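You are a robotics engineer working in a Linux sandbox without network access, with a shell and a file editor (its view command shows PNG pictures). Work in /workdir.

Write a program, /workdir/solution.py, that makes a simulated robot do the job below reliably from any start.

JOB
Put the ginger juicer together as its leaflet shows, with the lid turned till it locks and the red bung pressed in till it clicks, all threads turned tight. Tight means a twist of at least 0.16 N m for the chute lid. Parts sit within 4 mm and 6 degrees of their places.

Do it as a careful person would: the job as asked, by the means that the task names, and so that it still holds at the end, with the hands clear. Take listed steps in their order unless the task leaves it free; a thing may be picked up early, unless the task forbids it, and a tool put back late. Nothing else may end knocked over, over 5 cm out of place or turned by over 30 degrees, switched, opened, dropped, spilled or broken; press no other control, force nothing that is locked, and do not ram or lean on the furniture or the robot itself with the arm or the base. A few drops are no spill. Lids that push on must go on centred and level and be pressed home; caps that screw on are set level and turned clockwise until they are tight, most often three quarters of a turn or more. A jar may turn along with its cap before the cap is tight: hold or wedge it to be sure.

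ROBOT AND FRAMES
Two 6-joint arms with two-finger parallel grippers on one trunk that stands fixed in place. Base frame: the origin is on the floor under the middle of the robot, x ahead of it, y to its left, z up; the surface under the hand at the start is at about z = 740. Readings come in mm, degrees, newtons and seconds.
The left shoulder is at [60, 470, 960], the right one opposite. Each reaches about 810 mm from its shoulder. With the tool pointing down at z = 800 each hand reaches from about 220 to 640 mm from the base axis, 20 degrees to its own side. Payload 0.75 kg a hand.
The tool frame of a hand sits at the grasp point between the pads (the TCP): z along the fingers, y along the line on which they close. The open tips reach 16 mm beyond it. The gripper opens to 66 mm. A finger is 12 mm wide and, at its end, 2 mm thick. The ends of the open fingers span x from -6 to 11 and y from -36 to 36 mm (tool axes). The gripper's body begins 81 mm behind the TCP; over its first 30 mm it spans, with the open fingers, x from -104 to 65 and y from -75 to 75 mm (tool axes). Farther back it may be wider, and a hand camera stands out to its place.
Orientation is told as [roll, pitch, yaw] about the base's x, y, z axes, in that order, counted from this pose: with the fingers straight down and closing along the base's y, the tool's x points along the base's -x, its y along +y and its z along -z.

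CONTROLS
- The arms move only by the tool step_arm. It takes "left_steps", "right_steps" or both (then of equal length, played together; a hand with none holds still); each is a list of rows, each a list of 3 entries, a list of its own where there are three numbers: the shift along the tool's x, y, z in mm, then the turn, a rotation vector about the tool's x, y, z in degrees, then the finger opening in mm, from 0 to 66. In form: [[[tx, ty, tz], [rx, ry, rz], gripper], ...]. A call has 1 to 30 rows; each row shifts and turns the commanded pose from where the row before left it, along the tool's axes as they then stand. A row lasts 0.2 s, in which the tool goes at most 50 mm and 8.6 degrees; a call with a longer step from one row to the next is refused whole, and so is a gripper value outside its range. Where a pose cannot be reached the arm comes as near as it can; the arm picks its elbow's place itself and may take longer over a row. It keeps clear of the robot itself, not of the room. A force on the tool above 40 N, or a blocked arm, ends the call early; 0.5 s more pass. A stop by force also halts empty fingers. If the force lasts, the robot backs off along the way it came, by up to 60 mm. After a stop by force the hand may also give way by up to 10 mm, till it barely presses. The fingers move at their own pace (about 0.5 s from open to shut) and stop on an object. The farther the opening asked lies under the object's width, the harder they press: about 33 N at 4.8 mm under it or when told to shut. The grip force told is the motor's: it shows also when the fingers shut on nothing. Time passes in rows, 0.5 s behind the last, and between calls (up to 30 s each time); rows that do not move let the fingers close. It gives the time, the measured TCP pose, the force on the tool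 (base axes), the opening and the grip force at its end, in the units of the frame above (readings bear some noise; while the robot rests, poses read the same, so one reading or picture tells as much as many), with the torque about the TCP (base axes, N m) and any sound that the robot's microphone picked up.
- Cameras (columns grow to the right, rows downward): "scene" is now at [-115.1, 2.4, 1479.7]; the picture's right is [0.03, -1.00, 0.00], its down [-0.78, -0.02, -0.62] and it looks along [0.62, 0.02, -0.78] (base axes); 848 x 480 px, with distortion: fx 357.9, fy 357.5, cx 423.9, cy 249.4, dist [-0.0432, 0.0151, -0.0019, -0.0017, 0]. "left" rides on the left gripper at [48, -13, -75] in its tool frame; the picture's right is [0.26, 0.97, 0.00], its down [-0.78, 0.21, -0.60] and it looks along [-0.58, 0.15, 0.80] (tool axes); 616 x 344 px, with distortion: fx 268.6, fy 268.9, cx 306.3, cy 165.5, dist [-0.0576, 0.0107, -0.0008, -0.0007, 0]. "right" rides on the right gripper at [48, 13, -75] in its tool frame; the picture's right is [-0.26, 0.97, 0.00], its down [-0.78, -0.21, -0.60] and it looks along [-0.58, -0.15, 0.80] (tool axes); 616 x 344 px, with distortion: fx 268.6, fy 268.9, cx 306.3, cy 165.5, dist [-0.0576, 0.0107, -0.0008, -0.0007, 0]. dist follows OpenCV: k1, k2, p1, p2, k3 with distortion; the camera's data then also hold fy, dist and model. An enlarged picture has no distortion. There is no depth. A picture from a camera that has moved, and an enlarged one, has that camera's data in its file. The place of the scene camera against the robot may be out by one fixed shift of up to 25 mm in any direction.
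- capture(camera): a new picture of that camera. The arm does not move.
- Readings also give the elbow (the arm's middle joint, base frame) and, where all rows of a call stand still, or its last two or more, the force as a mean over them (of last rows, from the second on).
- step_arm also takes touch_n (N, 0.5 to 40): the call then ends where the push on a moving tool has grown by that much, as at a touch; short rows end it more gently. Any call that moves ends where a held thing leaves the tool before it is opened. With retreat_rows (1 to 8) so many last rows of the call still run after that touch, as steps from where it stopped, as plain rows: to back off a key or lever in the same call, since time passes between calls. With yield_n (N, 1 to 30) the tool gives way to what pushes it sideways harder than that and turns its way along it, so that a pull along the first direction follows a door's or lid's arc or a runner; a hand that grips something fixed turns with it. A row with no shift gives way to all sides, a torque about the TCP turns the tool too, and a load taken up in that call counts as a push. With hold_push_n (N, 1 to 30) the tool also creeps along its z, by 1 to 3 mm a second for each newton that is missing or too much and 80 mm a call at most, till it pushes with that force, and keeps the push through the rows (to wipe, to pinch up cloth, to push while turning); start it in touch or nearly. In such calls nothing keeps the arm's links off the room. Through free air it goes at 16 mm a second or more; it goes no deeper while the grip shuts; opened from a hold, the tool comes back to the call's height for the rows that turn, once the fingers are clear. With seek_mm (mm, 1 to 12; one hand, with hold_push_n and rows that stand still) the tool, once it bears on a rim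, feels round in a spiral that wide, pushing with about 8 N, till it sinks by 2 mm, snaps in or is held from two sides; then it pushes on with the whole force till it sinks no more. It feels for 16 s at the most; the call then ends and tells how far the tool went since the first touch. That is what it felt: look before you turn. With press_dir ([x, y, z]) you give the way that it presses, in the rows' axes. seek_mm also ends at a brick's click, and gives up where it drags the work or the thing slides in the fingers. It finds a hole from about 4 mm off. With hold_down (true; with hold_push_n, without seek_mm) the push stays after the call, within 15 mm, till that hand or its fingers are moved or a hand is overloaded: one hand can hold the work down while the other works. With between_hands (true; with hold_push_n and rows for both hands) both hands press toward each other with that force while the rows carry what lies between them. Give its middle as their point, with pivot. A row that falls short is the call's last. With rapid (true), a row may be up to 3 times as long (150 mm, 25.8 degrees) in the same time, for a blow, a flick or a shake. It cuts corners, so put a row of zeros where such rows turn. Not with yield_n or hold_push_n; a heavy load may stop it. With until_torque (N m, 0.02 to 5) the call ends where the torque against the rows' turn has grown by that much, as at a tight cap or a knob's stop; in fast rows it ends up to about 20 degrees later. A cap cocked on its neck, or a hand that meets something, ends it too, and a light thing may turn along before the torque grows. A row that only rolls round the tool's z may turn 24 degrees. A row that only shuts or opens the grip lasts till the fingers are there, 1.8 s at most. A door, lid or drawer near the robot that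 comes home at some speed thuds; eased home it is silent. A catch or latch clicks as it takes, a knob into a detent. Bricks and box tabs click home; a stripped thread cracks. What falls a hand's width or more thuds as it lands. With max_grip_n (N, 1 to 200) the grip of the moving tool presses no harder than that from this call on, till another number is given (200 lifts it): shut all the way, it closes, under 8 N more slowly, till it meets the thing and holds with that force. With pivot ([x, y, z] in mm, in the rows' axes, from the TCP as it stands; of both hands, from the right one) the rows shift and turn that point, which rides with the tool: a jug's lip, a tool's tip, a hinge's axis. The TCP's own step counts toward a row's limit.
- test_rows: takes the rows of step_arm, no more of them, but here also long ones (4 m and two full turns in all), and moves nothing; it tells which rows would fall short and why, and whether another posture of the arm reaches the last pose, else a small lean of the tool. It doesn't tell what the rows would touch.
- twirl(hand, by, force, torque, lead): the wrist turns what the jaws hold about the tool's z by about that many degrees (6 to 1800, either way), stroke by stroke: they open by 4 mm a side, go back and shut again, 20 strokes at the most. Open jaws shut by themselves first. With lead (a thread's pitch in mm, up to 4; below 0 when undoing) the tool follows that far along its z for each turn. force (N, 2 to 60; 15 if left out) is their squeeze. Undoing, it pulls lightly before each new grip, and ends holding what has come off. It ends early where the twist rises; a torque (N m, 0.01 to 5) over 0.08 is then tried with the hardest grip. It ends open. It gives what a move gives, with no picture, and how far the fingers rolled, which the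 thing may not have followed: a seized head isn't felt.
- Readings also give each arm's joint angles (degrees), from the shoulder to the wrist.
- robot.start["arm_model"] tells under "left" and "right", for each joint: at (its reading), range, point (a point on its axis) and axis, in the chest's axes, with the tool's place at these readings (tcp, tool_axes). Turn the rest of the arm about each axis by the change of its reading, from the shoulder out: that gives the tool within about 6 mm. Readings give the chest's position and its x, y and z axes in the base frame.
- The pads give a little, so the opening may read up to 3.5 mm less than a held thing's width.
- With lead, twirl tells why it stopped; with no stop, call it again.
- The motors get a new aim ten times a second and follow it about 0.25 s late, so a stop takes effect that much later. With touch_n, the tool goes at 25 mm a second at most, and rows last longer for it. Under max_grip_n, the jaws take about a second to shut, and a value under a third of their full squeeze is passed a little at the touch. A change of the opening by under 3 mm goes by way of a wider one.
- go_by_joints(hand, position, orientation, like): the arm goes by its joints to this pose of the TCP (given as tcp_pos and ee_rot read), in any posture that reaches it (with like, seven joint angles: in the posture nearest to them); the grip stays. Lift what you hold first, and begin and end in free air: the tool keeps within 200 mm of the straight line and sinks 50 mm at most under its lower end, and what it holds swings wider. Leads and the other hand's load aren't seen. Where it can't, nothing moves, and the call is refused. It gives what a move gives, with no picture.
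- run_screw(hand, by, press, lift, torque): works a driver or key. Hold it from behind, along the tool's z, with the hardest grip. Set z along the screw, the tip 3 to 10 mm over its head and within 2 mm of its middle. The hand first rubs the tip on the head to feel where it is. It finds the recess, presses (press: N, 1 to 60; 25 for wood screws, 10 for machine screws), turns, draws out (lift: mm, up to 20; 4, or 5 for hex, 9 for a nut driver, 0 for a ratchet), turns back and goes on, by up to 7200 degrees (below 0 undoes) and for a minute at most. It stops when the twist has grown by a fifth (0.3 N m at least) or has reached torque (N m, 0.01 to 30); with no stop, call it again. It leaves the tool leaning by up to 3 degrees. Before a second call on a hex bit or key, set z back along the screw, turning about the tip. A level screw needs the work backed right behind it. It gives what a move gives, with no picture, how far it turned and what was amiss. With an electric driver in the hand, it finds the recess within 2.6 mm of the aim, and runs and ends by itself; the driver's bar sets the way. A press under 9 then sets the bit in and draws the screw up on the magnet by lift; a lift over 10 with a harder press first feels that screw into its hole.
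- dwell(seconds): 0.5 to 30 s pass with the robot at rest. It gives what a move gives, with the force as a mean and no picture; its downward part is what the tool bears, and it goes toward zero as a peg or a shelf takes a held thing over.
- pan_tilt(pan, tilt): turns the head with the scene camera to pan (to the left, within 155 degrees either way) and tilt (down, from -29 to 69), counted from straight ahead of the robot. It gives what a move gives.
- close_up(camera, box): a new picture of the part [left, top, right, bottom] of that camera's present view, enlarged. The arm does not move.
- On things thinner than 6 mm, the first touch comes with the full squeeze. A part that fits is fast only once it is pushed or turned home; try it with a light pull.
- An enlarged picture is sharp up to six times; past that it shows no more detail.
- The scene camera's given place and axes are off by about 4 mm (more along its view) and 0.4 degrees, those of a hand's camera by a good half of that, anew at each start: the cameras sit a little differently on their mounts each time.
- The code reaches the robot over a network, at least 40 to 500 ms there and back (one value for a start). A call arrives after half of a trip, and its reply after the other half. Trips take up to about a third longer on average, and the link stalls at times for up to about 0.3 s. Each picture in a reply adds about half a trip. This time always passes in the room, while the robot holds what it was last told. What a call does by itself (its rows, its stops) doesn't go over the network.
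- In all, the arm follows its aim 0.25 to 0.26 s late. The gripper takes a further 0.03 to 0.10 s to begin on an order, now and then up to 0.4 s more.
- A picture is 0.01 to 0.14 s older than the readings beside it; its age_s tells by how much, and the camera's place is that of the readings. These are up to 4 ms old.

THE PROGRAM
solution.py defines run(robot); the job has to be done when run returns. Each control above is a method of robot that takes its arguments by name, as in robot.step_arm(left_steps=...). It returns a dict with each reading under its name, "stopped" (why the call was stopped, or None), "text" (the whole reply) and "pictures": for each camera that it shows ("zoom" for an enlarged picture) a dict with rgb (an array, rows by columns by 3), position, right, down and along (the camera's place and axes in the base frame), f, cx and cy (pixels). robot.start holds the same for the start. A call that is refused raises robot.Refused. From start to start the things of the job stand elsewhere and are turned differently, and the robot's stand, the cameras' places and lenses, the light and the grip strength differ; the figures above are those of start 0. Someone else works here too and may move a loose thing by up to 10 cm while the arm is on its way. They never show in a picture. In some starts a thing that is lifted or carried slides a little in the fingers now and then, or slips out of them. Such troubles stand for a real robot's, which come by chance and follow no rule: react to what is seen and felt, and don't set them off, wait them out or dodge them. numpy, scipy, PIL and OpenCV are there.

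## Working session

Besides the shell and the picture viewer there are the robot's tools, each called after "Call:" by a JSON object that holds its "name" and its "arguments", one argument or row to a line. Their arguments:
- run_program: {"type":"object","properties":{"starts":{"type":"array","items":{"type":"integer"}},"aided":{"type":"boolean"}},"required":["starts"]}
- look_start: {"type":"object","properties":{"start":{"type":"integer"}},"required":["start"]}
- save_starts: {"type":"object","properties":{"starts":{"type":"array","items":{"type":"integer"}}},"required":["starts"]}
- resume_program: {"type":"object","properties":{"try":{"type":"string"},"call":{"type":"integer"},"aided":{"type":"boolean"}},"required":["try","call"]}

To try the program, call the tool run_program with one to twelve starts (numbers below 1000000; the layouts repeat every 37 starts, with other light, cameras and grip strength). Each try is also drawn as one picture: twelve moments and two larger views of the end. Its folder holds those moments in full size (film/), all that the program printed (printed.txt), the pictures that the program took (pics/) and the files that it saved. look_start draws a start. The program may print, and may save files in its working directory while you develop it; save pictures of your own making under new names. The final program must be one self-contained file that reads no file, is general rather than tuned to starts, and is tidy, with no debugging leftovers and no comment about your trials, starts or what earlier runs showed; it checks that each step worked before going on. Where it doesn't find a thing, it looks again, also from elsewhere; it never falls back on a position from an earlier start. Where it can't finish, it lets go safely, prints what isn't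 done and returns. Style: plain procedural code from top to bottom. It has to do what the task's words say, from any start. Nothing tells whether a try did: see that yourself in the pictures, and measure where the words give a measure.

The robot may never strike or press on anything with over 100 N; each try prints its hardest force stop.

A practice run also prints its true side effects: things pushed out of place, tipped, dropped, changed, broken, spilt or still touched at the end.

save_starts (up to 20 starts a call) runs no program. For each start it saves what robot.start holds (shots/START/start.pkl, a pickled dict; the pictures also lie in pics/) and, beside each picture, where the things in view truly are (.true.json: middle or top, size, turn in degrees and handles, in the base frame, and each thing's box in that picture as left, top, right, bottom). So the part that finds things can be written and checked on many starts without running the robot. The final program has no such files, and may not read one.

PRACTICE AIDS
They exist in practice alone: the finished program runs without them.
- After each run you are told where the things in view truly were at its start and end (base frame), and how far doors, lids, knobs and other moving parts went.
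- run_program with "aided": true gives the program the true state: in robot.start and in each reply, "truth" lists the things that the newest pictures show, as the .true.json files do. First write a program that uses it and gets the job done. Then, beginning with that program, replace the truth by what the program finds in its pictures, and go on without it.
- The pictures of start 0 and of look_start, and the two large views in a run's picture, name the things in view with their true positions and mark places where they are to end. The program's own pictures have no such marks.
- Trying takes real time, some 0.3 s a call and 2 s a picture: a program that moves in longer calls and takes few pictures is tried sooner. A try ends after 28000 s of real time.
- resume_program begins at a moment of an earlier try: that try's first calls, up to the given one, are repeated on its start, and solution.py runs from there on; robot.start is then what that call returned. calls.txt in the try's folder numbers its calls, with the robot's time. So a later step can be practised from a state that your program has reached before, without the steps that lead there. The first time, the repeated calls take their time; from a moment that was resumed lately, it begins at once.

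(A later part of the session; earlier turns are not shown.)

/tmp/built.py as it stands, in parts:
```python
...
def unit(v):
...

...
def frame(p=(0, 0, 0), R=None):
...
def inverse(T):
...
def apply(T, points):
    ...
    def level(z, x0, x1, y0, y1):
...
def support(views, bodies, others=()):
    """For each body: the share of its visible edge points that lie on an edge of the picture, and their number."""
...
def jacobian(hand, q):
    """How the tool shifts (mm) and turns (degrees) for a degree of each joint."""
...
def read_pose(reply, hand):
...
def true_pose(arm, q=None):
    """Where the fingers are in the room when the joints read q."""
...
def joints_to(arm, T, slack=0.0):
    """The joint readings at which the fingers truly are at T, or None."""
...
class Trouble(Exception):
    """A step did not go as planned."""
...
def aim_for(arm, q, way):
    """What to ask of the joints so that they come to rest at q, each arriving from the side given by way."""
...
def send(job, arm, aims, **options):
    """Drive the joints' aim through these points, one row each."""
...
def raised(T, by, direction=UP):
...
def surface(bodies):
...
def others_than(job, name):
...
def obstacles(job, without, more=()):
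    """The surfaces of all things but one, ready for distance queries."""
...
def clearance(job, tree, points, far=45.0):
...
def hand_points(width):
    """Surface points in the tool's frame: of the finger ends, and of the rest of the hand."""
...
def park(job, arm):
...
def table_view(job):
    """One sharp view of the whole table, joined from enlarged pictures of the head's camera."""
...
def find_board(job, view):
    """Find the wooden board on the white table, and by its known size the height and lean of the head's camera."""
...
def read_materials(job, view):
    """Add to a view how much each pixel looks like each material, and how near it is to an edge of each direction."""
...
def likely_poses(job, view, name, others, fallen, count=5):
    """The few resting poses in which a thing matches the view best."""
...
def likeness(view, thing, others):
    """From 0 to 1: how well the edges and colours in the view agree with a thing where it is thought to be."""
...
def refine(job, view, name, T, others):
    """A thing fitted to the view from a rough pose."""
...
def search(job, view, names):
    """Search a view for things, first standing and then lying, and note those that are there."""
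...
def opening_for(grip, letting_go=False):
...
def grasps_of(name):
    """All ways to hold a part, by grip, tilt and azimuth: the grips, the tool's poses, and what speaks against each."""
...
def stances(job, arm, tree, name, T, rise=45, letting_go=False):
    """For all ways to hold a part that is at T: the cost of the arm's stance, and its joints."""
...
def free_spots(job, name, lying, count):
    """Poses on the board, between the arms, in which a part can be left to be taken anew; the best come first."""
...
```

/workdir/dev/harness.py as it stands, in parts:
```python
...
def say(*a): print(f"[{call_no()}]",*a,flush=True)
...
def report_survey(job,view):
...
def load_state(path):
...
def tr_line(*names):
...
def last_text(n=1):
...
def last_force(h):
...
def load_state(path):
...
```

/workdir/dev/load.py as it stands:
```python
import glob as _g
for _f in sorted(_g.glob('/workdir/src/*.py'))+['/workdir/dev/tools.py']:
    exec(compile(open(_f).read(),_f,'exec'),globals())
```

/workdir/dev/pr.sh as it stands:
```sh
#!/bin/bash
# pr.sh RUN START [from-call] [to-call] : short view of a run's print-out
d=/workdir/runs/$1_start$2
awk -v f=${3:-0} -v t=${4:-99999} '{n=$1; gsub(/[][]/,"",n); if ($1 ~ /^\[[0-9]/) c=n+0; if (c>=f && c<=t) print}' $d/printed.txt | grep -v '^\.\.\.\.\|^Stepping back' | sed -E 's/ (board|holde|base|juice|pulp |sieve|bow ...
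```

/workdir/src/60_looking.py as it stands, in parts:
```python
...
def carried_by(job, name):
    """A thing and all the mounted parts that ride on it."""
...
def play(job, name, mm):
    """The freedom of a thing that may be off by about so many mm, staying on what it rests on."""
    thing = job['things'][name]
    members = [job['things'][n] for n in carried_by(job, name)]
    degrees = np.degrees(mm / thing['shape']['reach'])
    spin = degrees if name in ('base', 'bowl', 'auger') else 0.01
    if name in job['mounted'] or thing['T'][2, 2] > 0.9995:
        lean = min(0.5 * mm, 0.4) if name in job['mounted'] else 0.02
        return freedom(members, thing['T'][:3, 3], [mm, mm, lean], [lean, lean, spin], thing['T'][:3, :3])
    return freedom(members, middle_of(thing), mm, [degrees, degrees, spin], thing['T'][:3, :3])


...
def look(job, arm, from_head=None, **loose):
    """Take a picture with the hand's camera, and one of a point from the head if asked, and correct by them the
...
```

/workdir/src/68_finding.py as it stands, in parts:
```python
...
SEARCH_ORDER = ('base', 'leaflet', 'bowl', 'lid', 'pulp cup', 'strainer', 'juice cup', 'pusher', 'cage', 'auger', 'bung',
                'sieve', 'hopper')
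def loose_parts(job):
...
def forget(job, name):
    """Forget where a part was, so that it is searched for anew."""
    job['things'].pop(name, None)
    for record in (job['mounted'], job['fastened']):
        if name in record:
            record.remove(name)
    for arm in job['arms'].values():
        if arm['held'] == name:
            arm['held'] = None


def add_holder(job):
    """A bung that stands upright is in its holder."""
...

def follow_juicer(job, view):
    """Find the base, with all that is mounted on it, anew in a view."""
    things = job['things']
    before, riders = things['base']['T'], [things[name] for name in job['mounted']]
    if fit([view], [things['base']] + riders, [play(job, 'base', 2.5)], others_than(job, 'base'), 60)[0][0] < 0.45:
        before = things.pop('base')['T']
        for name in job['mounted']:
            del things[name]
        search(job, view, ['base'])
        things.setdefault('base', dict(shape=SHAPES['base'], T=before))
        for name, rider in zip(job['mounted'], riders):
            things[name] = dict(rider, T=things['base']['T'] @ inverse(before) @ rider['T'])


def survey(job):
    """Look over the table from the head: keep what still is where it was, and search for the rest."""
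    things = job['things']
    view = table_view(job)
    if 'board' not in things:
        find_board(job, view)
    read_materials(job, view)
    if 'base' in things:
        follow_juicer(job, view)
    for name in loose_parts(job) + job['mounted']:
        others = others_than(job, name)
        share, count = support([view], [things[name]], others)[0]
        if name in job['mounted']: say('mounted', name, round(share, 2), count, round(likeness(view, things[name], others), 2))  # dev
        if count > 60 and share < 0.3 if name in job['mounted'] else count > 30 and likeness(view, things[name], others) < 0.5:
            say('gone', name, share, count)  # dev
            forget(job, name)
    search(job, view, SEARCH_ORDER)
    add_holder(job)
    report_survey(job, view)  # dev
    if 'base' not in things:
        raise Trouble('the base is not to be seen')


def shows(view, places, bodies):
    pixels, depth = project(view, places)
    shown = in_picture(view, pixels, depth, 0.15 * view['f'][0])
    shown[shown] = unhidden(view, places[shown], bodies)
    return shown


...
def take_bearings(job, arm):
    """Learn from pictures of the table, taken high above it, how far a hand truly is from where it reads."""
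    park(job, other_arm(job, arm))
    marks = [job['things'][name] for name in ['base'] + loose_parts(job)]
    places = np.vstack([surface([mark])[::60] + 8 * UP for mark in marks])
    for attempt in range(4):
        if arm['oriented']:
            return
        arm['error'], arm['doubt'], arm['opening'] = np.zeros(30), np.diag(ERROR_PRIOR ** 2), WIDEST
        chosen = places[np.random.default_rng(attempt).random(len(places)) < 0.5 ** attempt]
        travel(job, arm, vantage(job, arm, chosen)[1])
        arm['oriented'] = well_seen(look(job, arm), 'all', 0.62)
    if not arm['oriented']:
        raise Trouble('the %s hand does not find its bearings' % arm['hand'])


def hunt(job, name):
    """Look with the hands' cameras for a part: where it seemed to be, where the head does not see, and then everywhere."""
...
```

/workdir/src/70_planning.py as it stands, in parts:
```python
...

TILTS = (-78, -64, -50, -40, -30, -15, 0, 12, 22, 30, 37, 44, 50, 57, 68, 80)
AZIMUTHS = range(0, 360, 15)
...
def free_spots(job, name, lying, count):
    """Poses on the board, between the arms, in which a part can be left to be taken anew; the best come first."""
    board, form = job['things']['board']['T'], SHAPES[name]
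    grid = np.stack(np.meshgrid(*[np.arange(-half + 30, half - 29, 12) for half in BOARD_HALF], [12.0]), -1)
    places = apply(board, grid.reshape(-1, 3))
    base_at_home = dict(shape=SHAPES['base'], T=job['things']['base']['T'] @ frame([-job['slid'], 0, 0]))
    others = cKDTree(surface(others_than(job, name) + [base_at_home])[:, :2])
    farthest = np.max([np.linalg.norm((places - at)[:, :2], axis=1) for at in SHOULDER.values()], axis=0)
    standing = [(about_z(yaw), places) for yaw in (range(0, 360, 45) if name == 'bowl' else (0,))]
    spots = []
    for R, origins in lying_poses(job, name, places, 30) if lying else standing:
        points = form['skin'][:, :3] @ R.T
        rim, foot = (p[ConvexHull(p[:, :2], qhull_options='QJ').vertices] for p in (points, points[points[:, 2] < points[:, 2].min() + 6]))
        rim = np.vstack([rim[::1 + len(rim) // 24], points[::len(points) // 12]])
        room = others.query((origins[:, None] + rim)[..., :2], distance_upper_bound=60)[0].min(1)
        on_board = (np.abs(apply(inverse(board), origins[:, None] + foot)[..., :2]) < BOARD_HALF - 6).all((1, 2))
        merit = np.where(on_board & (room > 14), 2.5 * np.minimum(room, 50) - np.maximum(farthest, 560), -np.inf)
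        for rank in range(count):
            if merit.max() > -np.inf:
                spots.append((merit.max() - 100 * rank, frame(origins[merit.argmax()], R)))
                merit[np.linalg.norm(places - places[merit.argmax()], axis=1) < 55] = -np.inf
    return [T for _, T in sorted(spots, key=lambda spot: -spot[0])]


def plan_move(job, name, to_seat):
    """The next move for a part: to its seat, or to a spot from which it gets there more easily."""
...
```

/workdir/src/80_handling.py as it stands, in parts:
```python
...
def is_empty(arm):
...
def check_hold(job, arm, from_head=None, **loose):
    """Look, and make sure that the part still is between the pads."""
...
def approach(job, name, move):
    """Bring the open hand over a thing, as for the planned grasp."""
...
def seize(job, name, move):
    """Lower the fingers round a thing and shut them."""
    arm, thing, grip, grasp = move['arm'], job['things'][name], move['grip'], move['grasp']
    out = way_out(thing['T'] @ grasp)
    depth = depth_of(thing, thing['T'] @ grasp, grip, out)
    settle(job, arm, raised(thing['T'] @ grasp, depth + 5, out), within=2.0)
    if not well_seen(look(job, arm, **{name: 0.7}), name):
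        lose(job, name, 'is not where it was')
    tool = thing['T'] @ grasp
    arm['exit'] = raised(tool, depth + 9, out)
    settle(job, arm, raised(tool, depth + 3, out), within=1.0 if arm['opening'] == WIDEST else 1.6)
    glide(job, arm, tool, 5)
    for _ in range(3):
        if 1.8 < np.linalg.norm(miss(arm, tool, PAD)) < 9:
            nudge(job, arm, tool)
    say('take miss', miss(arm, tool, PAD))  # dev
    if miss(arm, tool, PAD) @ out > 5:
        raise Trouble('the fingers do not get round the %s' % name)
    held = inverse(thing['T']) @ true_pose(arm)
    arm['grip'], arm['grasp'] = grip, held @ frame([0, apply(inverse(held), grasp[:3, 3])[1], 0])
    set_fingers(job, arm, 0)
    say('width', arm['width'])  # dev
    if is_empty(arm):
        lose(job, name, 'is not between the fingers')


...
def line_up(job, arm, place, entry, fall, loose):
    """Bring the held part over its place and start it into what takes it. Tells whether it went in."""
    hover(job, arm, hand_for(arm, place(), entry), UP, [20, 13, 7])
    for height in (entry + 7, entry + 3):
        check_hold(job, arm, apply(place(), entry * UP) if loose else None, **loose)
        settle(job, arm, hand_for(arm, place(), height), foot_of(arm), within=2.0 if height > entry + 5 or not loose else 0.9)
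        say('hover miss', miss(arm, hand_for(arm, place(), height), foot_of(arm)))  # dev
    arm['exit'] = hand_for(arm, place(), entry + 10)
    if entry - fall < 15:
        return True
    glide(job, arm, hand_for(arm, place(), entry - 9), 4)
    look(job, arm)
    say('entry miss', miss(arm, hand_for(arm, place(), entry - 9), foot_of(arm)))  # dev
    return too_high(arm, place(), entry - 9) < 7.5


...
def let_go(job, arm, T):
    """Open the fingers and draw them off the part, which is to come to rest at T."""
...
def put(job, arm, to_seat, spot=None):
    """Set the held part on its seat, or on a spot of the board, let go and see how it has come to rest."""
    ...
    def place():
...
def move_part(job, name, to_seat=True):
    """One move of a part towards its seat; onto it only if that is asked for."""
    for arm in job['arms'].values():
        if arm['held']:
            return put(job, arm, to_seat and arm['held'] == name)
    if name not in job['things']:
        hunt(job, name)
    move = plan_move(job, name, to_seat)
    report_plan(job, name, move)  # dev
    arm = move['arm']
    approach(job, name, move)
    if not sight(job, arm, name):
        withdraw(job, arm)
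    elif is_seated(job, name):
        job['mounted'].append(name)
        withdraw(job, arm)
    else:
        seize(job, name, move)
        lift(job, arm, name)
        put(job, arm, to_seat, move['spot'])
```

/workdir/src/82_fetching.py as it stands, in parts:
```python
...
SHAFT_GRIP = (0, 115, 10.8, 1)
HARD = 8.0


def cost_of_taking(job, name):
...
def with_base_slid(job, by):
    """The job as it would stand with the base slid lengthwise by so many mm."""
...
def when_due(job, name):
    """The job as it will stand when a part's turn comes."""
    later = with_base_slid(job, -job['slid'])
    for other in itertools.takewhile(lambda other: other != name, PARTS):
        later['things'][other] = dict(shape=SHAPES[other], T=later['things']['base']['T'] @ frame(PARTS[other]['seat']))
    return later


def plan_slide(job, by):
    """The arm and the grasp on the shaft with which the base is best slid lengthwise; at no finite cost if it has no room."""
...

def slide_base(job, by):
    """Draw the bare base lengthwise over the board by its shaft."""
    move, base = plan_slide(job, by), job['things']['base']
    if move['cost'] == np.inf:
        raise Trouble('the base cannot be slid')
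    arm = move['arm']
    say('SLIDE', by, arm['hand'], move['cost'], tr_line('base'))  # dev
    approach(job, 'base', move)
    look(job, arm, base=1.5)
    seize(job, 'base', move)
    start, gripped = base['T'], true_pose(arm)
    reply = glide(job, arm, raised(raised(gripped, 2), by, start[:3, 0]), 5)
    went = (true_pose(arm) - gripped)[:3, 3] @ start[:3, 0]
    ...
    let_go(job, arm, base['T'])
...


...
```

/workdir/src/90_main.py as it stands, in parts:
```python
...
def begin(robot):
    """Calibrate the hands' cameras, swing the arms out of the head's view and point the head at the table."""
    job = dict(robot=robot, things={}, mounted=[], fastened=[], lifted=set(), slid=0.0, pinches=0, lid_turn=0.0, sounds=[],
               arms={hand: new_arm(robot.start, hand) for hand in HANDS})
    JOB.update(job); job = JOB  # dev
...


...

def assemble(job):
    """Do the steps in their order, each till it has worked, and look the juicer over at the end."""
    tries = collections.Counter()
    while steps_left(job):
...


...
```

```bash
cd /workdir; bash dev/pr.sh 034 13 0 110 | grep -v 'nudge\| look \|hover\|mounted'; bash dev/pr.sh 034 13 110 | grep 'TROUBLE\|PLAN\|stroke\|seat miss auger' | cut -c1-200; echo; bash dev/pr.sh 034 22 0 330| grep -v 'nudge\|hover\|mounted' | cut -c1-200 | head -100
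```

```text
[10] SURVEY missing [] fix [-2.83 14.2] 
[10] STEP fetch ['juice cup'] 26
[10] FETCH juice cup inf inf [((4.757054356470553), -140), ((4.345484424671788), -110), ((10.493208694413429), -80), ((inf), -50), ((inf), 50), ((inf), 80), ((4.913557716433424), 110), ((5.064207250058778), 140)]
[10] SLIDE -110 left 0.23697960813840926 base:[543.0, 154.0, 816.0] y-91 t0 [752.0, 880.0]
[18] take miss [0.18 0.44 -0.16]
[19] width 11.3
[20] slid -64.12086548399728 ([14.5, -22.7, -0.2], [0.43, 0.26, -0.02]) [] base:[525.0, 218.0, 816.0] y-92 t0 [752.0, 880.0]
[24] TROUBLE the base has not followed the hand ['5.61 times; it has an f, cx and cy of its own']
[33] gone juice cup 0.47470817813374494 212
[33] gone pulp cup 0.20947120358662757 189
[33] gone sieve 0.384687048964282 185
[33] gone bowl 0.2441786634595742 693
[33] gone bung 0.13963411162433864 79
[33] gone cage 0.4146647256886835 467
[33] gone strainer 0.3800870704183181 307
[33] gone auger 0.3240175276018809 226
[33] gone lid 0.30727922589763323 373
[33] gone hopper 0.37840244175810367 247
[33] gone pusher 0.3391083360098496 177
[33] SURVEY missing ['bung'] fix [-2.83 14.2] holder:e9
[33] STEP fetch ['juice cup'] 50
[33] FETCH juice cup 6.46302508203031 inf []
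[33] PLAN juice cup left (0, 58, 56.8, 1) tilt -64 cost 6.8 relay [390. -48. 752.] 1.0
[43] take miss [0.39 -1.46 2.38]
[44] width 55.9
[52] seat miss juice cup [1.92 1.02 0.69]
[56] refit juice cup [(50, 0.95, ([392.9, -47.3, 751.9]), 0.5), (40, 0.94, ([392.9, -47.3, 751.9]), 0.5)]
[56] STEP fetch ['juice cup'] 63
[56] STEP slide_base [(64.12086548399728)] 65
[56] SLIDE 64.12086548399728 left 0.12309183326608024 base:[527.0, 225.0, 816.0] y-91 t0 [752.0, 880.0]
[62] take miss [1.48 -0.07 0.09]
[63] width 9.9
[64] slid 26.177736576704124 ([-20.8, 22.8, -0.4], [-0.05, 0.02, -0.23]) [] base:[542.0, 200.0, 816.0] y-90 t0 [752.0, 880.0]
[68] TROUBLE the base has not followed the hand ['5.54 times; it has an f, cx and cy of its own']
[77] gone juice cup 0.20634202850473443 193
[77] gone pulp cup 0.12327237043153086 189
[77] gone sieve 0.25813522601644284 185
[77] gone bowl 0.14509424677490337 693
[77] gone cage 0.23684176863731335 470
[77] gone strainer 0.20320834091109496 306
[77] gone auger 0.0761235847024507 226
[77] gone lid 0.23813155599048866 374
[77] gone hopper 0.28993543309491493 247
[77] gone pusher 0.317516703578308 177
[77] SURVEY missing [] fix [-2.83 14.2] holder:e17 base:e7 bung:e10
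[77] STEP slide_base [(37.94312890729316)] 79
[77] SLIDE 37.94312890729316 left 0.20895863413177146 base:[542.0, 200.0, 816.0] y-90 t0 [752.0, 880.0]
[81] TROUBLE the base is not where it was ['taken']
[91] SURVEY missing [] fix [-2.83 14.2] holder:e17 bung:e10
[91] STEP slide_base [(37.94312890729316)] 83
[91] SLIDE 37.94312890729316 left 0.20849740961508 base:[542.0, 200.0, 816.0] y-90 t0 [752.0, 880.0]
[97] take miss [-0.23 -0.9 -0.04]
[98] width 11.3
[99] slid 9.984811167964033 ([-25.0, 20.9, 4.6], [-0.2, -0.13, 0.02]) [] base:[551.0, 191.0, 816.0] y-91 t0 [752.0, 880.0]
[103] STEP fetch ['pulp cup'] 85
[103] FETCH bung inf inf [((inf), -140), ((inf), -110), ((inf), -80), ((inf), -50), ((inf), 50), ((inf), 80), ((inf), 110), ((inf), 140)]
[103] STEP move_part ['juice cup'] 100
[103] PLAN juice cup left (0, 58, 56.8, 1) tilt 22 cost 0.3 
[105] TROUBLE the juice cup is not where it was ['taken']
[116] PLAN juice cup left (0, 58, 56.8, 1) tilt 22 cost 0.5 
[143] PLAN pulp cup right (0, 58, 56.8, 1) tilt 57 cost 3.1 
[173] PLAN sieve left (0, 20.5, 58.2, 1) tilt 22 cost 0.5 
[201] PLAN bowl left (-42.7, 54.5, 3.7, 1) tilt 22 cost 0.2 
[228] PLAN bung right (0, 17, 20.8, 1) tilt 22 cost 2.5 relay [343. 1. 752.] 1.0
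[250] PLAN bung left (0, 17, 20.8, 1) tilt 22 cost 0.2 
[293] PLAN cage left (-37.4, 45, 4.7, 1) tilt 22 cost 1.1 
[319] PLAN strainer left (32, 50.5, 3.3, 1) tilt 22 cost 1.1 
[343] PLAN auger left (0, 49, 16.0, 1) tilt 12 cost 0.5 
[365] seat miss auger [-1.15 -0.6 -0.44]
[369] PLAN lid right (0, 40, 48.6, 1) tilt 22 cost 2.2 relay [378. -84. 752.] 1.0
[389] PLAN lid left (0, 40, 48.6, 1) tilt 22 cost 0.1 
[423] stroke 0 110 48.3 ([-15.6, 6.1, -0.2], [0.09, -0.33, 0.13]) [] bowl:[560.0, 192.0, 883.0] y-92 t0 [852.0, 914.0] lid:[550.0, 192.0, 933.0] y154 t0 [906.0, 959.0]
[430] stroke 110 74 48.3 ([12.4, -5.8, 4.3], [0.03, 0.08, -0.04]) ['stopped in row 24 (left hand): the torque grew by the amount asked; the commanded pose is now the measured one'] bowl:[560.0, 191.0,
[436] stroke 184 7 46.8 ([-7.3, 4.4, 0.5], [-0.34, -0.2, -0.1]) ['stopped in row 3 (left hand): the torque grew by the amount asked; the commanded pose is now the measured one'] bowl:[558.0, 193.0, 88
[440] PLAN hopper left (0, 27, 59.0, 1) tilt 22 cost 0.1 
[467] PLAN pusher left (0, 65, 24.0, 1) tilt 22 cost 0.2 

[10] SURVEY missing ['hopper'] fix [-8.06 12.09] 
[10] STEP fetch ['juice cup'] 33
[13] look l all=0.87/1787 shift [3.6 -17.9 2.6 2. -1.4 -4.1] 
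[15] look l all=0.80/1291 shift [2.6 -0.7 0.4 -0.4 0. -0.1] 
[15] SURVEY missing [] fix [-8.06 12.09] 
[15] FETCH hopper inf inf [((11.103234382810784), -140), ((inf), -110), ((inf), -80), ((inf), -50), ((5.835859954107352), 50), ((5.505834837196434), 80), ((5.805834837196434), 110), ((6.10583483719643
[15] SLIDE 80 right 0.3976276794410101 base:[493.0, 30.0, 816.0] y-90 t0 [752.0, 880.0]
[19] look r strai=0.69/282 all=0.82/2213 shift [6.5 -6.3 4.2 -0.3 -2.3 1.] 
[21] look r hoppe=0.43/21 all=0.83/766 shift [-0.4 -1.3 -2.5 0.2 -0.6 -0.] 
[24] look r all=0.87/632 shift [-0.2 0.3 -0.2 0. -0. -0.] 
[25] take miss [-0.5 0.69 0.12]
[26] width 10.9
[27] slid 48.46497788826705 ([11.5, 25.5, -7.1], [-0.25, -0.03, 0.0]) [] base:[465.0, -17.0, 816.0] y-83 t0 [752.0, 880.0]
[31] look r board=0.50/26 base=0.27/1137 bowl=0.54/88 auger=0.45/144 hoppe=0.54/200 all=0.42/1867 shift [1.2 0.1 -0.1 0.2 0.2 -0.2] 
[31] TROUBLE the base has not followed the hand ['5.87 times; it has an f, cx and cy of its own']
[40] gone juice cup 0.42078115852202996 195
[40] gone pulp cup 0.3908550475701038 191
[40] gone sieve 0.5097514954550522 188
[40] gone bowl 0.44981968720457766 681
[40] gone bung 0.2660826860249013 79
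[40] gone cage 0.4868448171884064 470
[40] gone strainer 0.4622347388676046 317
[40] gone lid 0.46904891455663406 374
[40] SURVEY missing [] fix [-8.06 12.09] 
[40] STEP fetch ['hopper'] 72
[40] FETCH hopper 8.653905399894176 inf []
[40] TROUBLE no hand can take the hopper to its place ['2.89 times; it has an f, cx and cy of its own']
[48] SURVEY missing [] fix [-8.06 12.09] 
[48] STEP fetch ['hopper'] 89
[48] FETCH hopper 8.653930321115432 inf []
[48] TROUBLE no hand can take the hopper to its place ['2.89 times; it has an f, cx and cy of its own']
[56] SURVEY missing [] fix [-8.06 12.09] 
[56] STEP fetch ['hopper'] 102
[56] FETCH hopper 8.653947296790998 inf []
[56] TROUBLE no hand can take the hopper to its place ['2.89 times; it has an f, cx and cy of its own']
[64] SURVEY missing [] fix [-8.06 12.09] 
[64] STEP fetch ['hopper'] 117
[64] FETCH hopper 8.653963114237152 inf []
[64] TROUBLE no hand can take the hopper to its place ['2.89 times; it has an f, cx and cy of its own']
[72] SURVEY missing [] fix [-8.06 12.09] 
[72] STEP fetch ['hopper'] 131
[72] FETCH hopper 8.653978694633732 inf []
[72] TROUBLE no hand can take the hopper to its place ['2.89 times; it has an f, cx and cy of its own']
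[80] SURVEY missing [] fix [-8.06 12.09] 
[80] STEP slide_base [(-48.46497788826705)] 142
[80] SLIDE -48.46497788826705 left 0.4097187647068493 base:[467.0, -20.0, 816.0] y-82 t0 [752.0, 880.0]
[83] look l lid=0.61/104 all=0.76/872 shift [-0.3 -2.2 -0.8 0.1 -0.5 0.1] 
[86] look l lid=0.65/65 all=0.76/733 shift [0.3 0.1 0.1 -0. -0. -0.] 
[88] take miss [-0.7 -0.3 -0.29]
[89] width 11.3
[90] slid -33.7909946653361 ([16.0, -23.3, -7.9], [0.33, 0.07, -0.1]) [] base:[447.0, 10.0, 816.0] y-83 t0 [752.0, 880.0]
[94] look l board=0.18/27 hoppe=0.54/192 base=0.31/1166 lid=0.39/82 strai=0.26/86 juice=0.29/48 cage=0.22/45 bung=0.60/38 sieve=0.56/85 all=0.41/2033 shift [0.8 -1.2 0.2 -0.3 -0.1 0.5] 
[94] TROUBLE the base has not followed the hand ['5.75 times; it has an f, cx and cy of its own']
[103] gone juice cup 0.2976399699521016 195
[103] gone pulp cup 0.2326354252717842 191
[103] gone sieve 0.3954552687531429 188
[103] gone bowl 0.3070538047209679 681
[103] gone bung 0.09976602416495531 79
[103] gone cage 0.40265982256443017 471
[103] gone strainer 0.4396737367557385 317
[103] gone auger 0.4347939776760892 221
[103] gone lid 0.26401064334811764 375
[103] SURVEY missing ['bung'] fix [-8.06 12.09] holder:e8 base:e6
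[103] STEP fetch ['pusher'] 153
[103] STEP move_part ['juice cup'] 154
[103] PLAN juice cup left (0, 58, 56.8, 1) tilt 22 cost 0.4 
[106] look l base=0.53/227 all=0.73/547 shift [1.6 -2.4 0.5 0.1 -0.9 0.7] juice cup: e [1.2 -1.1 0.] tilt 0.0/0 foot 752.0
[108] look l base=0.43/146 all=0.71/374 shift [0.8 0.3 -0.8 0.1 0.1 0.2] juice cup: e [1.7 -0.9 0.] tilt 0.0/0 foot 752.0
[110] take miss [0.14 -0.09 -0.79]
[111] width 55.4
[113] look l base=0.68/180 all=0.71/260 shift [0.3 -0.7 1.4 -0.1 -0.5 0.3] juice cup: e [3. -1.4 2.3] tilt 0.9/0 foot 781.0
[116] look l base=0.32/724 all=0.67/1813 shift [-0.9 0.4 -0.2 -0.5 0.5 -0.6] juice cup: e [-1.3 0.1 1.1] tilt 1.3/1 foot 786.0
[119] look l base=0.31/703 all=0.66/1739 shift [-0. 0.2 -0.1 -0.1 0.1 -0.] juice cup: e [-0.7 0.3 0.3] tilt 0.4/0 foot 774.0
[123] look l base=0.19/103 all=0.75/513 shift [0. -0. 0.1 -0. 0.1 -0.1] juice cup: e [-0.6 0.1 0.4] tilt 0.5/1 foot 768.0
[123] seat miss juice cup [3.02 -1.92 7.97]
[127] look l base=0.28/684 all=0.67/1760 shift [-0.2 0.1 0.4 -0.2 0.1 -0.1] juice cup: e [-0.8 -0.2 0.9] tilt 0.1/0 foot 788.0
[130] look l base=0.29/654 all=0.68/1660 shift [0.2 0.1 -0.3 -0.1 0.1 0.] juice cup: e [-0.6 -0.2 0.3] tilt 0.2/0 foot 774.0
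[135] look l base=0.24/58 all=0.83/449 shift [-0. -0.3 0.2 -0. 0.1 -0.1] juice cup: e [-1.1 0.1 0.4] tilt 0.7/1 foot 768.0
[135] seat miss juice cup [2.64 -3.12 7.95]
[139] look l base=0.27/657 bowl=0.63/74 all=0.68/1807 shift [-0.2 0.4 0.3 -0.2 0.1 -0.1] juice cup: e [-0.5 -0. 0.8] tilt 0.1/0 foot 789.0
[142] look l base=0.30/646 all=0.69/1717 shift [0. 0.2 -0.2 -0. 0. -0.] juice cup: e [-1.2 0.3 0.7] tilt 0.1/0 foot 775.0
[147] look l base=0.14/44 all=0.84/467 shift [0. -0.4 0.3 -0. 0. -0.1] juice cup: e [-0.8 -0.1 0.3] tilt 0.7/1 foot 768.0
[147] seat miss juice cup [2.31 -2.42 7.89]
[148] TROUBLE the juice cup does not go down []
[149] look l base=0.12/41 all=0.85/523 shift [0.2 -0.1 -0.1 -0. 0. -0.1] juice cup: e [-0.8 0.1 1.1] tilt 0.7/1 foot 778.0
[157] SURVEY missing ['bung'] fix [-8.06 12.09] holder:e7 juice cup:e3
[157] STEP move_part ['juice cup'] 167
[160] look l all=0.87/1853 shift [-0. 0.5 0.4 -0.3 0.2 -0.1] juice cup: e [-1. 0.6 0.4] tilt 0.5/0 foot 788.0
[163] look l all=0.87/1762 shift [0.1 0.1 -0.1 -0. 0. -0.] juice cup: e [-0.2 0.4 0.5] tilt 0.2/0 foot 775.0
[169] look l base=0.55/64 all=0.85/468 shift [-0.2 -0. 0.3 0. -0. -0.1] juice cup: e [-0.4 -0.3 0.7] tilt 0.1/0 foot 762.0
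[169] seat miss juice cup [0.61 -1.35 1.22]
[173] look l board=0.41/21 hoppe=0.61/30 all=0.87/2240 shift [0.2 0.1 -0.2 -0.1 0.2 0.1] juice cup: e [-0.3 0.3 -0.2] tilt 0.2/0 foot 762.0
[173] refit juice cup [(135, 0.99, ([441.7, 96.2, 762.1]), 0.1), (108, 0.99, ([441.7, 96.2, 762.1]), 0.1)]
[173] seated? juice cup [0.75 0.49 0.61] 0.14973292174888767
[173] STEP move_part ['pulp cup'] 169
[173] PLAN pulp cup right (0, 58, 56.8, 1) tilt 22 cost 0.2 
[176] look r board=0.31/23 all=0.89/648 shift [4.1 -2.3 0.7 -1.1 -0.3 0.1] pulp cup: e [0.7 -0.2 -0.] tilt 0.0/0 foot 752.0
[178] look r all=0.90/618 shift [-0.2 0.2 -0.1 -0. -0.1 -0.] pulp cup: e [0.6 -0.2 0.] tilt 0.0/0 foot 752.0
[180] take miss [0.48 0.09 0.56]
[181] width 55.8
```

```bash
cd /workdir; cat > solution.py <<'E'
exec(open('/workdir/dev/load.py').read())
def run(robot):
    h='right'; r=robot.start
    def show(r,tag):
        t={x['name']:x for x in robot.capture(camera='scene').get('truth',[])}
        b=t.get('juicer base',{}); print(tag,np.round(r[h+'_tcp_pos'],1),r[h+'_ft_force'],r[h+'_width'],r['stopped'],b.get('centre'),b.get('yaw'),b.get('tilt'),b.get('foot_top_z'),t.get('juicer prep board',{}).get('centre'),r[h+'_joint angles'])
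    R=read_pose(r,h)[:3,:3]
    def go(v,n):
        return robot.step_arm(right_steps=[[(R.T@np.array(v,float)/n).tolist(),[0,0,0],0]]*n)
    show(r,'start')
    for k in range(4): show(go([0,0,6],2),f'up{6*k+6}')
    for k in range(7): show(go([0,-15,0],3),f'side{15*k+15}')
    print('.'*100)
E
```

```text
(no output)
```

Call:
{"name": "resume_program", "arguments": {
  "try": "034_start22",
  "call": 26,
  "aided": true
}}

```text
start 22: the program ran to its end; ended at 104 s after 23 calls; force stops 0; side effects: jc base is still touched; picture: runs/035_start22/film.png
truly, at the start (base frame, mm): juicer base middle [493.0, 30.0, 816.0], turned -90.0 degrees; juice cup middle [341.0, -98.0, 788.0], turned 22.0 degrees; froth sieve middle [332.0, -226.0, 764.0], turned 29.0 degrees; pulp cup middle [389.0, -334.0, 788.0], turned -47.0 degrees; juicing bowl middle [548.0, 276.0, 783.0], turned -23.0 degrees; wiper cage middle [349.0, 182.0, 777.0], turned 114.0 degrees; strainer screen middle [347.0, 59.0, 779.0], turned 38.0 degrees; juicer auger middle [373.0, 436.0, 773.0], turned -168.0 degrees; ginger pusher middle [622.0, -112.0, 779.0], turned 94.0 degrees; spout bung middle [315.0, -295.0, 769.0], turned -90.0 degrees; chute lid middle [498.0, -316.0, 778.0], turned 83.0 degrees; juicer prep board middle [430.0, 30.0, 746.0], turned -90.0 degrees; bung holder middle [315.0, -295.0, 759.0], turned -90.0 degrees
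truly, at the end (base frame, mm): juicer base middle [462.0, -44.0, 816.0], turned -79.0 degrees; juice cup middle [341.0, -114.0, 788.0], turned 22.0 degrees; froth sieve middle [332.0, -242.0, 764.0], turned 29.0 degrees; pulp cup middle [389.0, -350.0, 788.0], turned -47.0 degrees; juicing bowl middle [548.0, 260.0, 783.0], turned -23.0 degrees; wiper cage middle [349.0, 166.0, 777.0], turned 114.0 degrees; strainer screen middle [346.0, 43.0, 779.0], turned 37.0 degrees; juicer auger middle [373.0, 435.0, 768.0], turned -169.0 degrees; feed hopper middle [615.0, 37.0, 762.0], turned -76.0 degrees; ginger pusher middle [622.0, -112.0, 779.0], turned 94.0 degrees; spout bung middle [315.0, -311.0, 769.0], turned -90.0 degrees; chute lid middle [498.0, -332.0, 778.0], turned 83.0 degrees; juicer prep board middle [430.0, 14.0, 746.0], turned -90.0 degrees; bung holder middle [315.0, -311.0, 759.0], turned -90.0 degrees; juicer leaflet middle [802.0, 37.0, 873.0], turned -83.0 degrees; compress cloth middle [723.0, -375.0, 749.0], its own corners [[612.0, -231.0, 741.0], [806.0, -233.0, 744.0], [818.0, -503.0, 741.0], [619.0, -511.0, 741.0]], 45% lying open
start [490.   23.9 878.6] [-3.3, -2.7, 3.5] 10.9 None [492.0, 30.0, 816.0] -90.0 0 [752.0, 880.0] [430.0, 30.0, 746.0] [49.1, 48.3, 0.0, 53.8, -0.8, 48.6, 5.5]
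up6 [489.9  23.7 878.8] [-6.7, -7.3, -4.0] 10.9 None [492.0, 30.0, 816.0] -90.0 0 [752.0, 880.0] [430.0, 30.0, 746.0] [49.1, 48.3, 0.0, 53.7, -0.8, 48.8, 5.5]
up12 [489.1  23.1 879. ] [-6.3, -6.9, -6.4] 10.9 None [492.0, 29.0, 816.0] -90.0 0 [752.0, 880.0] [430.0, 30.0, 746.0] [49.2, 48.3, 0.0, 53.5, -0.7, 49.4, 5.6]
up18 [487.4  21.5 878.9] [-1.4, -2.1, -5.8] 10.9 None [490.0, 27.0, 816.0] -90.0 0 [752.0, 880.0] [430.0, 30.0, 746.0] [49.1, 48.3, 0.0, 53.1, -0.6, 50.6, 5.6]
up24 [486.1  20.6 879.3] [-9.4, -10.8, -11.2] 10.9 None [489.0, 26.0, 816.0] -89.0 0 [752.0, 880.0] [430.0, 30.0, 746.0] [49.1, 48.3, 0.0, 52.9, -0.4, 51.5, 5.3]
side15 [483.2  17.  879. ] [20.7, 28.0, -7.3] 10.9 None [486.0, 23.0, 816.0] -89.0 0 [752.0, 880.0] [429.0, 29.0, 746.0] [48.9, 46.5, 0.0, 56.6, 0.3, 48.7, 4.1]
side30 [476.1   7.4 879.2] [19.3, 27.9, -6.7] 10.9 None [479.0, 14.0, 816.0] -88.0 0 [752.0, 880.0] [429.0, 28.0, 746.0] [48.7, 43.7, 0.0, 61.8, 1.1, 46.5, 2.5]
side45 [469.9  -2.4 879.3] [15.7, 21.9, -7.7] 10.9 None [473.0, 4.0, 816.0] -86.0 0 [752.0, 880.0] [429.0, 27.0, 746.0] [48.3, 41.2, 0.0, 66.4, 2.1, 44.6, 0.7]
side60 [465.3 -12.2 879.6] [15.8, 26.6, -7.9] 10.9 None [468.0, -6.0, 816.0] -85.0 0 [752.0, 880.0] [428.0, 27.0, 746.0] [47.8, 39.0, 0.0, 70.4, 3.2, 42.8, -1.0]
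side75 [461.5 -23.4 879.7] [13.3, 27.0, -9.6] 10.9 None [464.0, -17.0, 816.0] -82.0 0 [752.0, 880.0] [428.0, 25.0, 746.0] [47.1, 36.9, 0.0, 74.2, 4.3, 41.3, -2.9]
side90 [459.2 -36.3 879.7] [11.6, 25.1, -9.7] 10.5 None [462.0, -30.0, 816.0] -80.0 0 [752.0, 880.0] [428.0, 24.0, 746.0] [46.2, 34.9, 0.0, 77.7, 5.5, 40.0, -5.0]
side105 [459.4 -50.8 879.9] [10.7, 23.9, -7.8] 10.5 None [462.0, -44.0, 816.0] -79.0 0 [752.0, 880.0] [430.0, 14.0, 746.0] [45.0, 33.0, 0.0, 81.0, 6.7, 38.9, -7.1]
....................................................................................................
```

```bash
cd /workdir; python - <<'E'
def sub(f,a,b):
    s=open(f).read(); assert s.count(a)==1,(f,a,s.count(a)); open(f,'w').write(s.replace(a,b))
def cut(f,a,b,new):
    s=open(f).read(); i=s.index(a); j=s.index(b,i) if b else len(s); open(f,'w').write(s[:i]+new+s[j:])
G='src/68_finding.py'
cut(G,'def follow_juicer','def shows(','''def follow_juicer(job, view):
    """Find the base, with all that is mounted on it, anew in a view."""
    juicer = [job['things'][name] for name in carried_by(job, 'base')]
    riding = [inverse(juicer[0]['T']) @ body['T'] for body in juicer]
    others = [thing for thing in others_than(job, None) if not any(thing is body for body in juicer)]

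    def tried_at(T):
        for body, on_base in zip(juicer, riding):
            body['T'] = T @ on_base
        return fit([view], juicer, [play(job, 'base', 2.5)], others, 60)[0][0], juicer[0]['T']

    tries = [tried_at(juicer[0]['T'])]
    if tries[0][0] < 0.65:
        tries += [tried_at(refine(job, view, 'base', T, others)['T']) for T in likely_poses(job, view, 'base', others, False)]
        tried_at(max(tries, key=lambda entry: entry[0])[1])
    say('juicer', [round(t[0], 2) for t in tries])  # dev


def has_gone(job, view, name):
    """Whether a view clearly shows that a part is not where it was."""
    thing, others = job['things'][name], others_than(job, name)
    share, count = support([view], [thing], others)[0]
    if name in job['mounted']:
        return count > 60 and share < 0.3
    return count > 30 and likeness(view, thing, others) < 0.5


def survey(job):
    """Look over the table from the head: keep what still is where it was, and search for the rest."""
    things = job['things']
    view = table_view(job)
    if 'board' in things:
        fit([view], [things['board']], [play(job, 'board', 10.0)], others_than(job, None), 200)
    else:
        find_board(job, view)
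    read_materials(job, view)
    if 'base' in things:
        follow_juicer(job, view)
    for name in loose_parts(job) + job['mounted']:
        if has_gone(job, view, name):
            say('gone', name)  # dev
            forget(job, name)
    search(job, view, SEARCH_ORDER)
    add_holder(job)
    report_survey(job, view)  # dev
    if 'base' not in things:
        raise Trouble('the base is not to be seen')


''')
sub(G,"    job['things'].pop(name, None)\n    for record","    job['things'].pop(name, None)\n    if name == 'bung' and name not in job['lifted']:\n        job['things'].pop('holder', None)\n    for record")
sub(G,"arm['error'], arm['doubt'], arm['opening'] = np.zeros(30), np.diag(ERROR_PRIOR ** 2), WIDEST","arm['error'], arm['doubt'] = np.zeros(30), np.diag(ERROR_PRIOR ** 2)\n        arm['opening'] = arm['opening'] if arm['held'] else WIDEST")
sub('src/60_looking.py',"name in ('base', 'bowl', 'auger') else 0.01","name in ('board', 'base', 'bowl', 'auger') else 0.01")
H='src/80_handling.py'
sub(H,"        check_hold(job, arm, apply(place(), entry * UP) if loose else None, **loose)\n","""        seen = check_hold(job, arm, apply(place(), entry * UP) if loose else None, **loose)
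        if loose and (seen['all'][0] < 0.5 or (seen['base'][0] < 0.4 and seen['base'][1] > 150)):
            arm['oriented'] = seen['all'][0] > 0.5
            raise Trouble('the juicer is not where it was')
""")
sub(H,"        if arm['held']:\n            return put(","        if arm['held']:\n            take_bearings(job, arm)\n            return put(")
P='src/70_planning.py'
sub(P,"base_at_home = dict(shape=SHAPES['base'], T=job['things']['base']['T'] @ frame([-job['slid'], 0, 0]))\n    others = cKDTree(surface(others_than(job, name) + [base_at_home])[:, :2])","others = cKDTree(surface(others_than(job, name))[:, :2])")
sub(P,"TILTS = (-78, -64, -50, -40,","TILTS = (-78, -68, -62, -57, -50, -40,")
F='src/82_fetching.py'
sub(F,"later = with_base_slid(job, -job['slid'])","later = dict(job, things=dict(job['things']))")
sub(F,"HARD = 8.0\n","SOFTNESS = np.array([0.35, 0.15, 0.15, 0.4, 0.4, 0.0])\nHARD = 8.0\n")
cut(F,'def slide_base(',None,'''def drag(job, arm, goal):
    """Pull what the fingers grip to a point on the same level. The aim leads by as much as the pull bends the soft joints."""
    start, pull = true_pose(arm), 12.0
    for _ in range(22):
        here = np.r_[true_pose(arm)[:2, 3], goal[2]]
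        ahead = goal - here
        q = joints_to(arm, frame(here + min(np.linalg.norm(ahead), 10) * unit(ahead), start[:3, :3]), 5)
        if np.linalg.norm(ahead) < 8 or q is None:
            break
        torques = np.degrees(jacobian(arm['hand'], q)[:3].T @ (pull * unit(ahead) + 8 * UP)) / 1000
        reply = send(job, arm, np.linspace(arm['aim'], aim_for(arm, q, 0) + SOFTNESS * torques, 5)[1:])
        went = (true_pose(arm)[:3, 3] - here) @ unit(ahead)
        pull = np.clip(pull + 0.6 * (9 - went), 0, 30)
        say('drag', true_pose(arm)[:3, 3], round(went), round(pull), last_force(arm['hand']), last_text())  # dev
        if reply['stopped'] and is_empty(arm):
            break
    send(job, arm, np.linspace(arm['aim'], aim_for(arm, arm['q'], 0), 5)[1:])


def slide_base(job, by, move):
    """Draw the bare base lengthwise by its shaft. The board may creep along, so all is surveyed anew."""
    arm, base = move['arm'], job['things']['base']
    say('SLIDE', by, arm['hand'], move['cost'], tr_line('base', 'board'))  # dev
    approach(job, 'base', move)
    look(job, arm, base=1.5)
    seize(job, 'base', move)
    gripped = true_pose(arm)[:3, 3]
    drag(job, arm, gripped + by * base['T'][:3, 0])
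    base['T'], arm['held'] = raised(base['T'], 1, (true_pose(arm)[:3, 3] - gripped) * [1, 1, 0]), 'base'
    let_go(job, arm, base['T'])
    park(job, arm)
    for name in loose_parts(job):
        forget(job, name)
    survey(job)
    say('slid', tr_line('base', 'board'))  # dev


def cost_of_fetching(job, name):
    with contextlib.suppress(Trouble):
        return max(cost_of_taking(job, name), plan_move(job, name, False)['cost'] - 3)
    return np.inf


def fetch(job, name):
    """One step towards having a part where it can be taken when its turn comes. Tells whether there is nothing left to gain."""
    if name not in job['things'] or job['things'][name].pop('doubtful', False):
        hunt(job, name)
    if name not in loose_parts(job):
        return move_part(job, name, False)
    later = cost_of_taking(when_due(job, name), name)
    if later < HARD:
        return True
    now = cost_of_fetching(job, name)
    slides = [(by, plan_slide(job, by)) for by in (-140, -110, -80, -50, 50, 80, 110, 140) if now > HARD]
    slides = [(cost_of_fetching(with_base_slid(job, by), name) + abs(by) / 200, by, move) for by, move in slides if move['cost'] < np.inf]
    cost, by, move = min(slides, key=lambda slide: slide[0], default=(np.inf, 0, None))
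    say('FETCH', name, now, later, [(round(c, 1), b) for c, b, _ in slides])  # dev
    if cost < now - 3:
        return slide_base(job, by, move)
    if now < later - 3:
        return move_part(job, name, False)
    return True
''')
M='src/90_main.py'
cut(M,"        for _ in range(3):\n            if abs(job['slid'])","\n\ndef assemble","")
sub(M,"slid=0.0, ","")
E
sed -n '/^def prepare/,/^def assemble/p' src/90_main.py
export OMP_NUM_THREADS=1 OPENBLAS_NUM_THREADS=1; cat > /tmp/sh.py <<'E'
exec(open('/workdir/dev/harness.py').read())
for p,n in (('034_start13/state010','juice cup'),('034_start22/state040','hopper')):
    job=load_state(f'/workdir/runs/{p}.pkl')
    if n=='hopper':
        print('as slid',cost_of_taking(job,n),cost_of_fetching(job,n))
        o=load_state('/workdir/runs/034_start22/state010.pkl'); o['things']['hopper']=job['things']['hopper']; job=o
    print(job['things'][n]['T'][:3,2:].T)
    for by in (-140,-110,-80,-50,50,80,110,140):
        t=time.time(); m=plan_slide(job,by)
        if m['cost']<np.inf: j=with_base_slid(job,by); print(p,by,round(cost_of_taking(j,n),1),round(cost_of_fetching(j,n),1),round(cost_of_taking(when_due(j,n),n),1),round(time.time()-t,1))
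E
python /tmp/sh.py
```

```text
def prepare(job):
    """Find every part and bring forward those that the base or the growing juicer would hide from the hands."""
    for name in PARTS:
        for _ in range(6):
            if attempt(job, fetch, name):
                break


def assemble(job):
[[  0.37  -0.03   0.93]
 [656.72  93.44 750.03]]
034_start13/state010 -140 3.4 3.4 3.4 10.8
034_start13/state010 -110 3.2 3.4 3.2 9.4
034_start13/state010 -80 9.8 9.8 9.8 10.9
034_start13/state010 -50 inf inf inf 10.5
034_start13/state010 50 inf inf inf 11.0
034_start13/state010 80 inf inf inf 9.9
as slid 8.22644963049755 inf
[[  0.41   0.     0.91]
 [616.85  25.59 747.04]]
034_start22/state040 -50 inf inf inf 13.0
034_start22/state040 50 11.5 inf inf 13.1
034_start22/state040 80 9.3 9.3 inf 11.0
034_start22/state040 110 8.6 inf 10.5 9.6
034_start22/state040 140 6.1 7.7 9.3 9.9
```

```bash
cd /workdir; export OMP_NUM_THREADS=1 OPENBLAS_NUM_THREADS=1; cat > /tmp/sh.py <<'E'
exec(open('/workdir/dev/harness.py').read())
job=load_state('/workdir/runs/034_start22/state040.pkl'); n='hopper'
o=load_state('/workdir/runs/034_start22/state010.pkl'); o['things']['hopper']=job['things']['hopper']; job=o
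grips,poses,own=grasps_of(n)
for by in (80,110,140):
    j=with_base_slid(job,by); tree=obstacles(j,n); P=j['things'][n]['T']
    for h,arm in j['arms'].items():
        c,q=stances(j,arm,tree,n,P)
        for g,t,a in np.argwhere(c<np.inf):
            T=P@poses[g,t,a]; e,b=hand_points(opening_for(grips[g]))
            print(by,h,grips[g],TILTS[t],AZIMUTHS[a],round(own[g,t,a],1),round(c[g,t,a],1),q[g,t,a].round(),round(clearance(j,tree,apply(T,e),12),1),round(clearance(j,tree,apply(T,b),30),1))
    for spot in free_spots(j,n,False,6):
        r=[]
        for h,arm in j['arms'].items():
            c,q=stances(j,arm,tree,n,spot); r.append({TILTS[t]:round(float(c[0,t].min()),1) for t in (0,1,2,3,-2)})
        print('  spot',spot[:3,3].round(),r)
E
python /tmp/sh.py
```

```text
80 left (0, 27, 59.0, 1) -68 315 7.7 3.5 [-33.  64.  52. -54.  23.  45.] 12.0 14.4
80 left (0, 27, 59.0, 1) -68 330 7.7 3.6 [-38.  63.  52.  -3.  17. -13.] 12.0 14.2
80 left (0, 27, 59.0, 1) -62 330 6.4 2.9 [-37.  66.  43.  -6.  29. -10.] 12.0 17.0
  spot [300. -29. 752.] [{-78: inf, -68: inf, -62: inf, -57: inf, 68: inf}, {-78: inf, -68: inf, -62: inf, -57: inf, 68: inf}]
  spot [384. -28. 752.] [{-78: inf, -68: inf, -62: inf, -57: inf, 68: inf}, {-78: inf, -68: inf, -62: inf, -57: inf, 68: inf}]
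  spot [300. 103. 752.] [{-78: inf, -68: inf, -62: inf, -57: inf, 68: inf}, {-78: inf, -68: inf, -62: inf, -57: inf, 68: inf}]
  spot [420. 104. 752.] [{-78: inf, -68: inf, -62: 2.8, -57: 2.5, 68: inf}, {-78: inf, -68: inf, -62: inf, -57: inf, 68: inf}]
  spot [480. 152. 752.] [{-78: inf, -68: inf, -62: inf, -57: inf, 68: inf}, {-78: inf, -68: inf, -62: inf, -57: inf, 68: inf}]
  spot [ 301. -173.  752.] [{-78: inf, -68: inf, -62: inf, -57: inf, 68: inf}, {-78: inf, -68: inf, -62: inf, -57: inf, 68: inf}]
110 left (0, 27, 59.0, 1) -68 315 7.7 3.5 [-33.  64.  52. -54.  23.  45.] 12.0 14.4
110 left (0, 27, 59.0, 1) -68 330 7.7 2.8 [-38.  63.  52.  -3.  17. -13.] 12.0 22.7
110 left (0, 27, 59.0, 1) -68 345 7.7 3.4 [-42.  67.  42.  31.  32. -52.] 12.0 17.4
110 left (0, 27, 59.0, 1) -62 330 6.4 2.1 [-37.  66.  43.  -6.  29. -10.] 12.0 30.0
  spot [300. -29. 752.] [{-78: inf, -68: inf, -62: inf, -57: inf, 68: inf}, {-78: inf, -68: inf, -62: inf, -57: inf, 68: inf}]
  spot [384. -28. 752.] [{-78: inf, -68: inf, -62: inf, -57: inf, 68: inf}, {-78: inf, -68: inf, -62: inf, -57: inf, 68: inf}]
  spot [300. 103. 752.] [{-78: inf, -68: inf, -62: inf, -57: inf, 68: inf}, {-78: inf, -68: inf, -62: inf, -57: inf, 68: inf}]
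  spot [456. 116. 752.] [{-78: inf, -68: inf, -62: inf, -57: inf, 68: inf}, {-78: inf, -68: inf, -62: inf, -57: inf, 68: inf}]
  spot [516. 128. 752.] [{-78: inf, -68: inf, -62: 2.2, -57: 1.9, 68: inf}, {-78: inf, -68: inf, -62: inf, -57: inf, 68: inf}]
  spot [ 301. -173.  752.] [{-78: inf, -68: inf, -62: inf, -57: inf, 68: inf}, {-78: inf, -68: inf, -62: inf, -57: inf, 68: inf}]
140 left (0, 27, 59.0, 1) -78 345 10.1 3.6 [-44.  65.  53.  64.  23. -85.] 12.0 11.9
140 left (0, 27, 59.0, 1) -68 315 7.7 3.5 [-33.  64.  52. -54.  23.  45.] 12.0 14.4
140 left (0, 27, 59.0, 1) -68 330 7.7 2.8 [-38.  63.  52.  -3.  17. -13.] 12.0 22.7
140 left (0, 27, 59.0, 1) -68 345 7.7 2.7 [-42.  67.  42.  31.  32. -52.] 12.0 27.9
140 left (0, 27, 59.0, 1) -62 330 6.4 2.1 [-37.  66.  43.  -6.  29. -10.] 12.0 30.0
140 left (0, 27, 59.0, 1) 68 165 2.6 3.6 [-43.  66.  45.  33.  30. 126.] 12.0 12.5
  spot [300. -29. 752.] [{-78: inf, -68: inf, -62: inf, -57: inf, 68: inf}, {-78: inf, -68: inf, -62: inf, -57: inf, 68: inf}]
  spot [384. -28. 752.] [{-78: inf, -68: inf, -62: inf, -57: inf, 68: inf}, {-78: inf, -68: inf, -62: inf, -57: inf, 68: inf}]
  spot [456.  92. 752.] [{-78: inf, -68: inf, -62: 2.3, -57: 2.2, 68: inf}, {-78: inf, -68: inf, -62: inf, -57: inf, 68: inf}]
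  spot [300. 103. 752.] [{-78: inf, -68: inf, -62: inf, -57: inf, 68: inf}, {-78: inf, -68: inf, -62: inf, -57: inf, 68: inf}]
  spot [516.  92. 752.] [{-78: inf, -68: inf, -62: inf, -57: 2.1, 68: inf}, {-78: inf, -68: inf, -62: inf, -57: inf, 68: inf}]
  spot [480. 152. 752.] [{-78: inf, -68: inf, -62: inf, -57: inf, 68: inf}, {-78: inf, -68: inf, -62: inf, -57: inf, 68: inf}]
```

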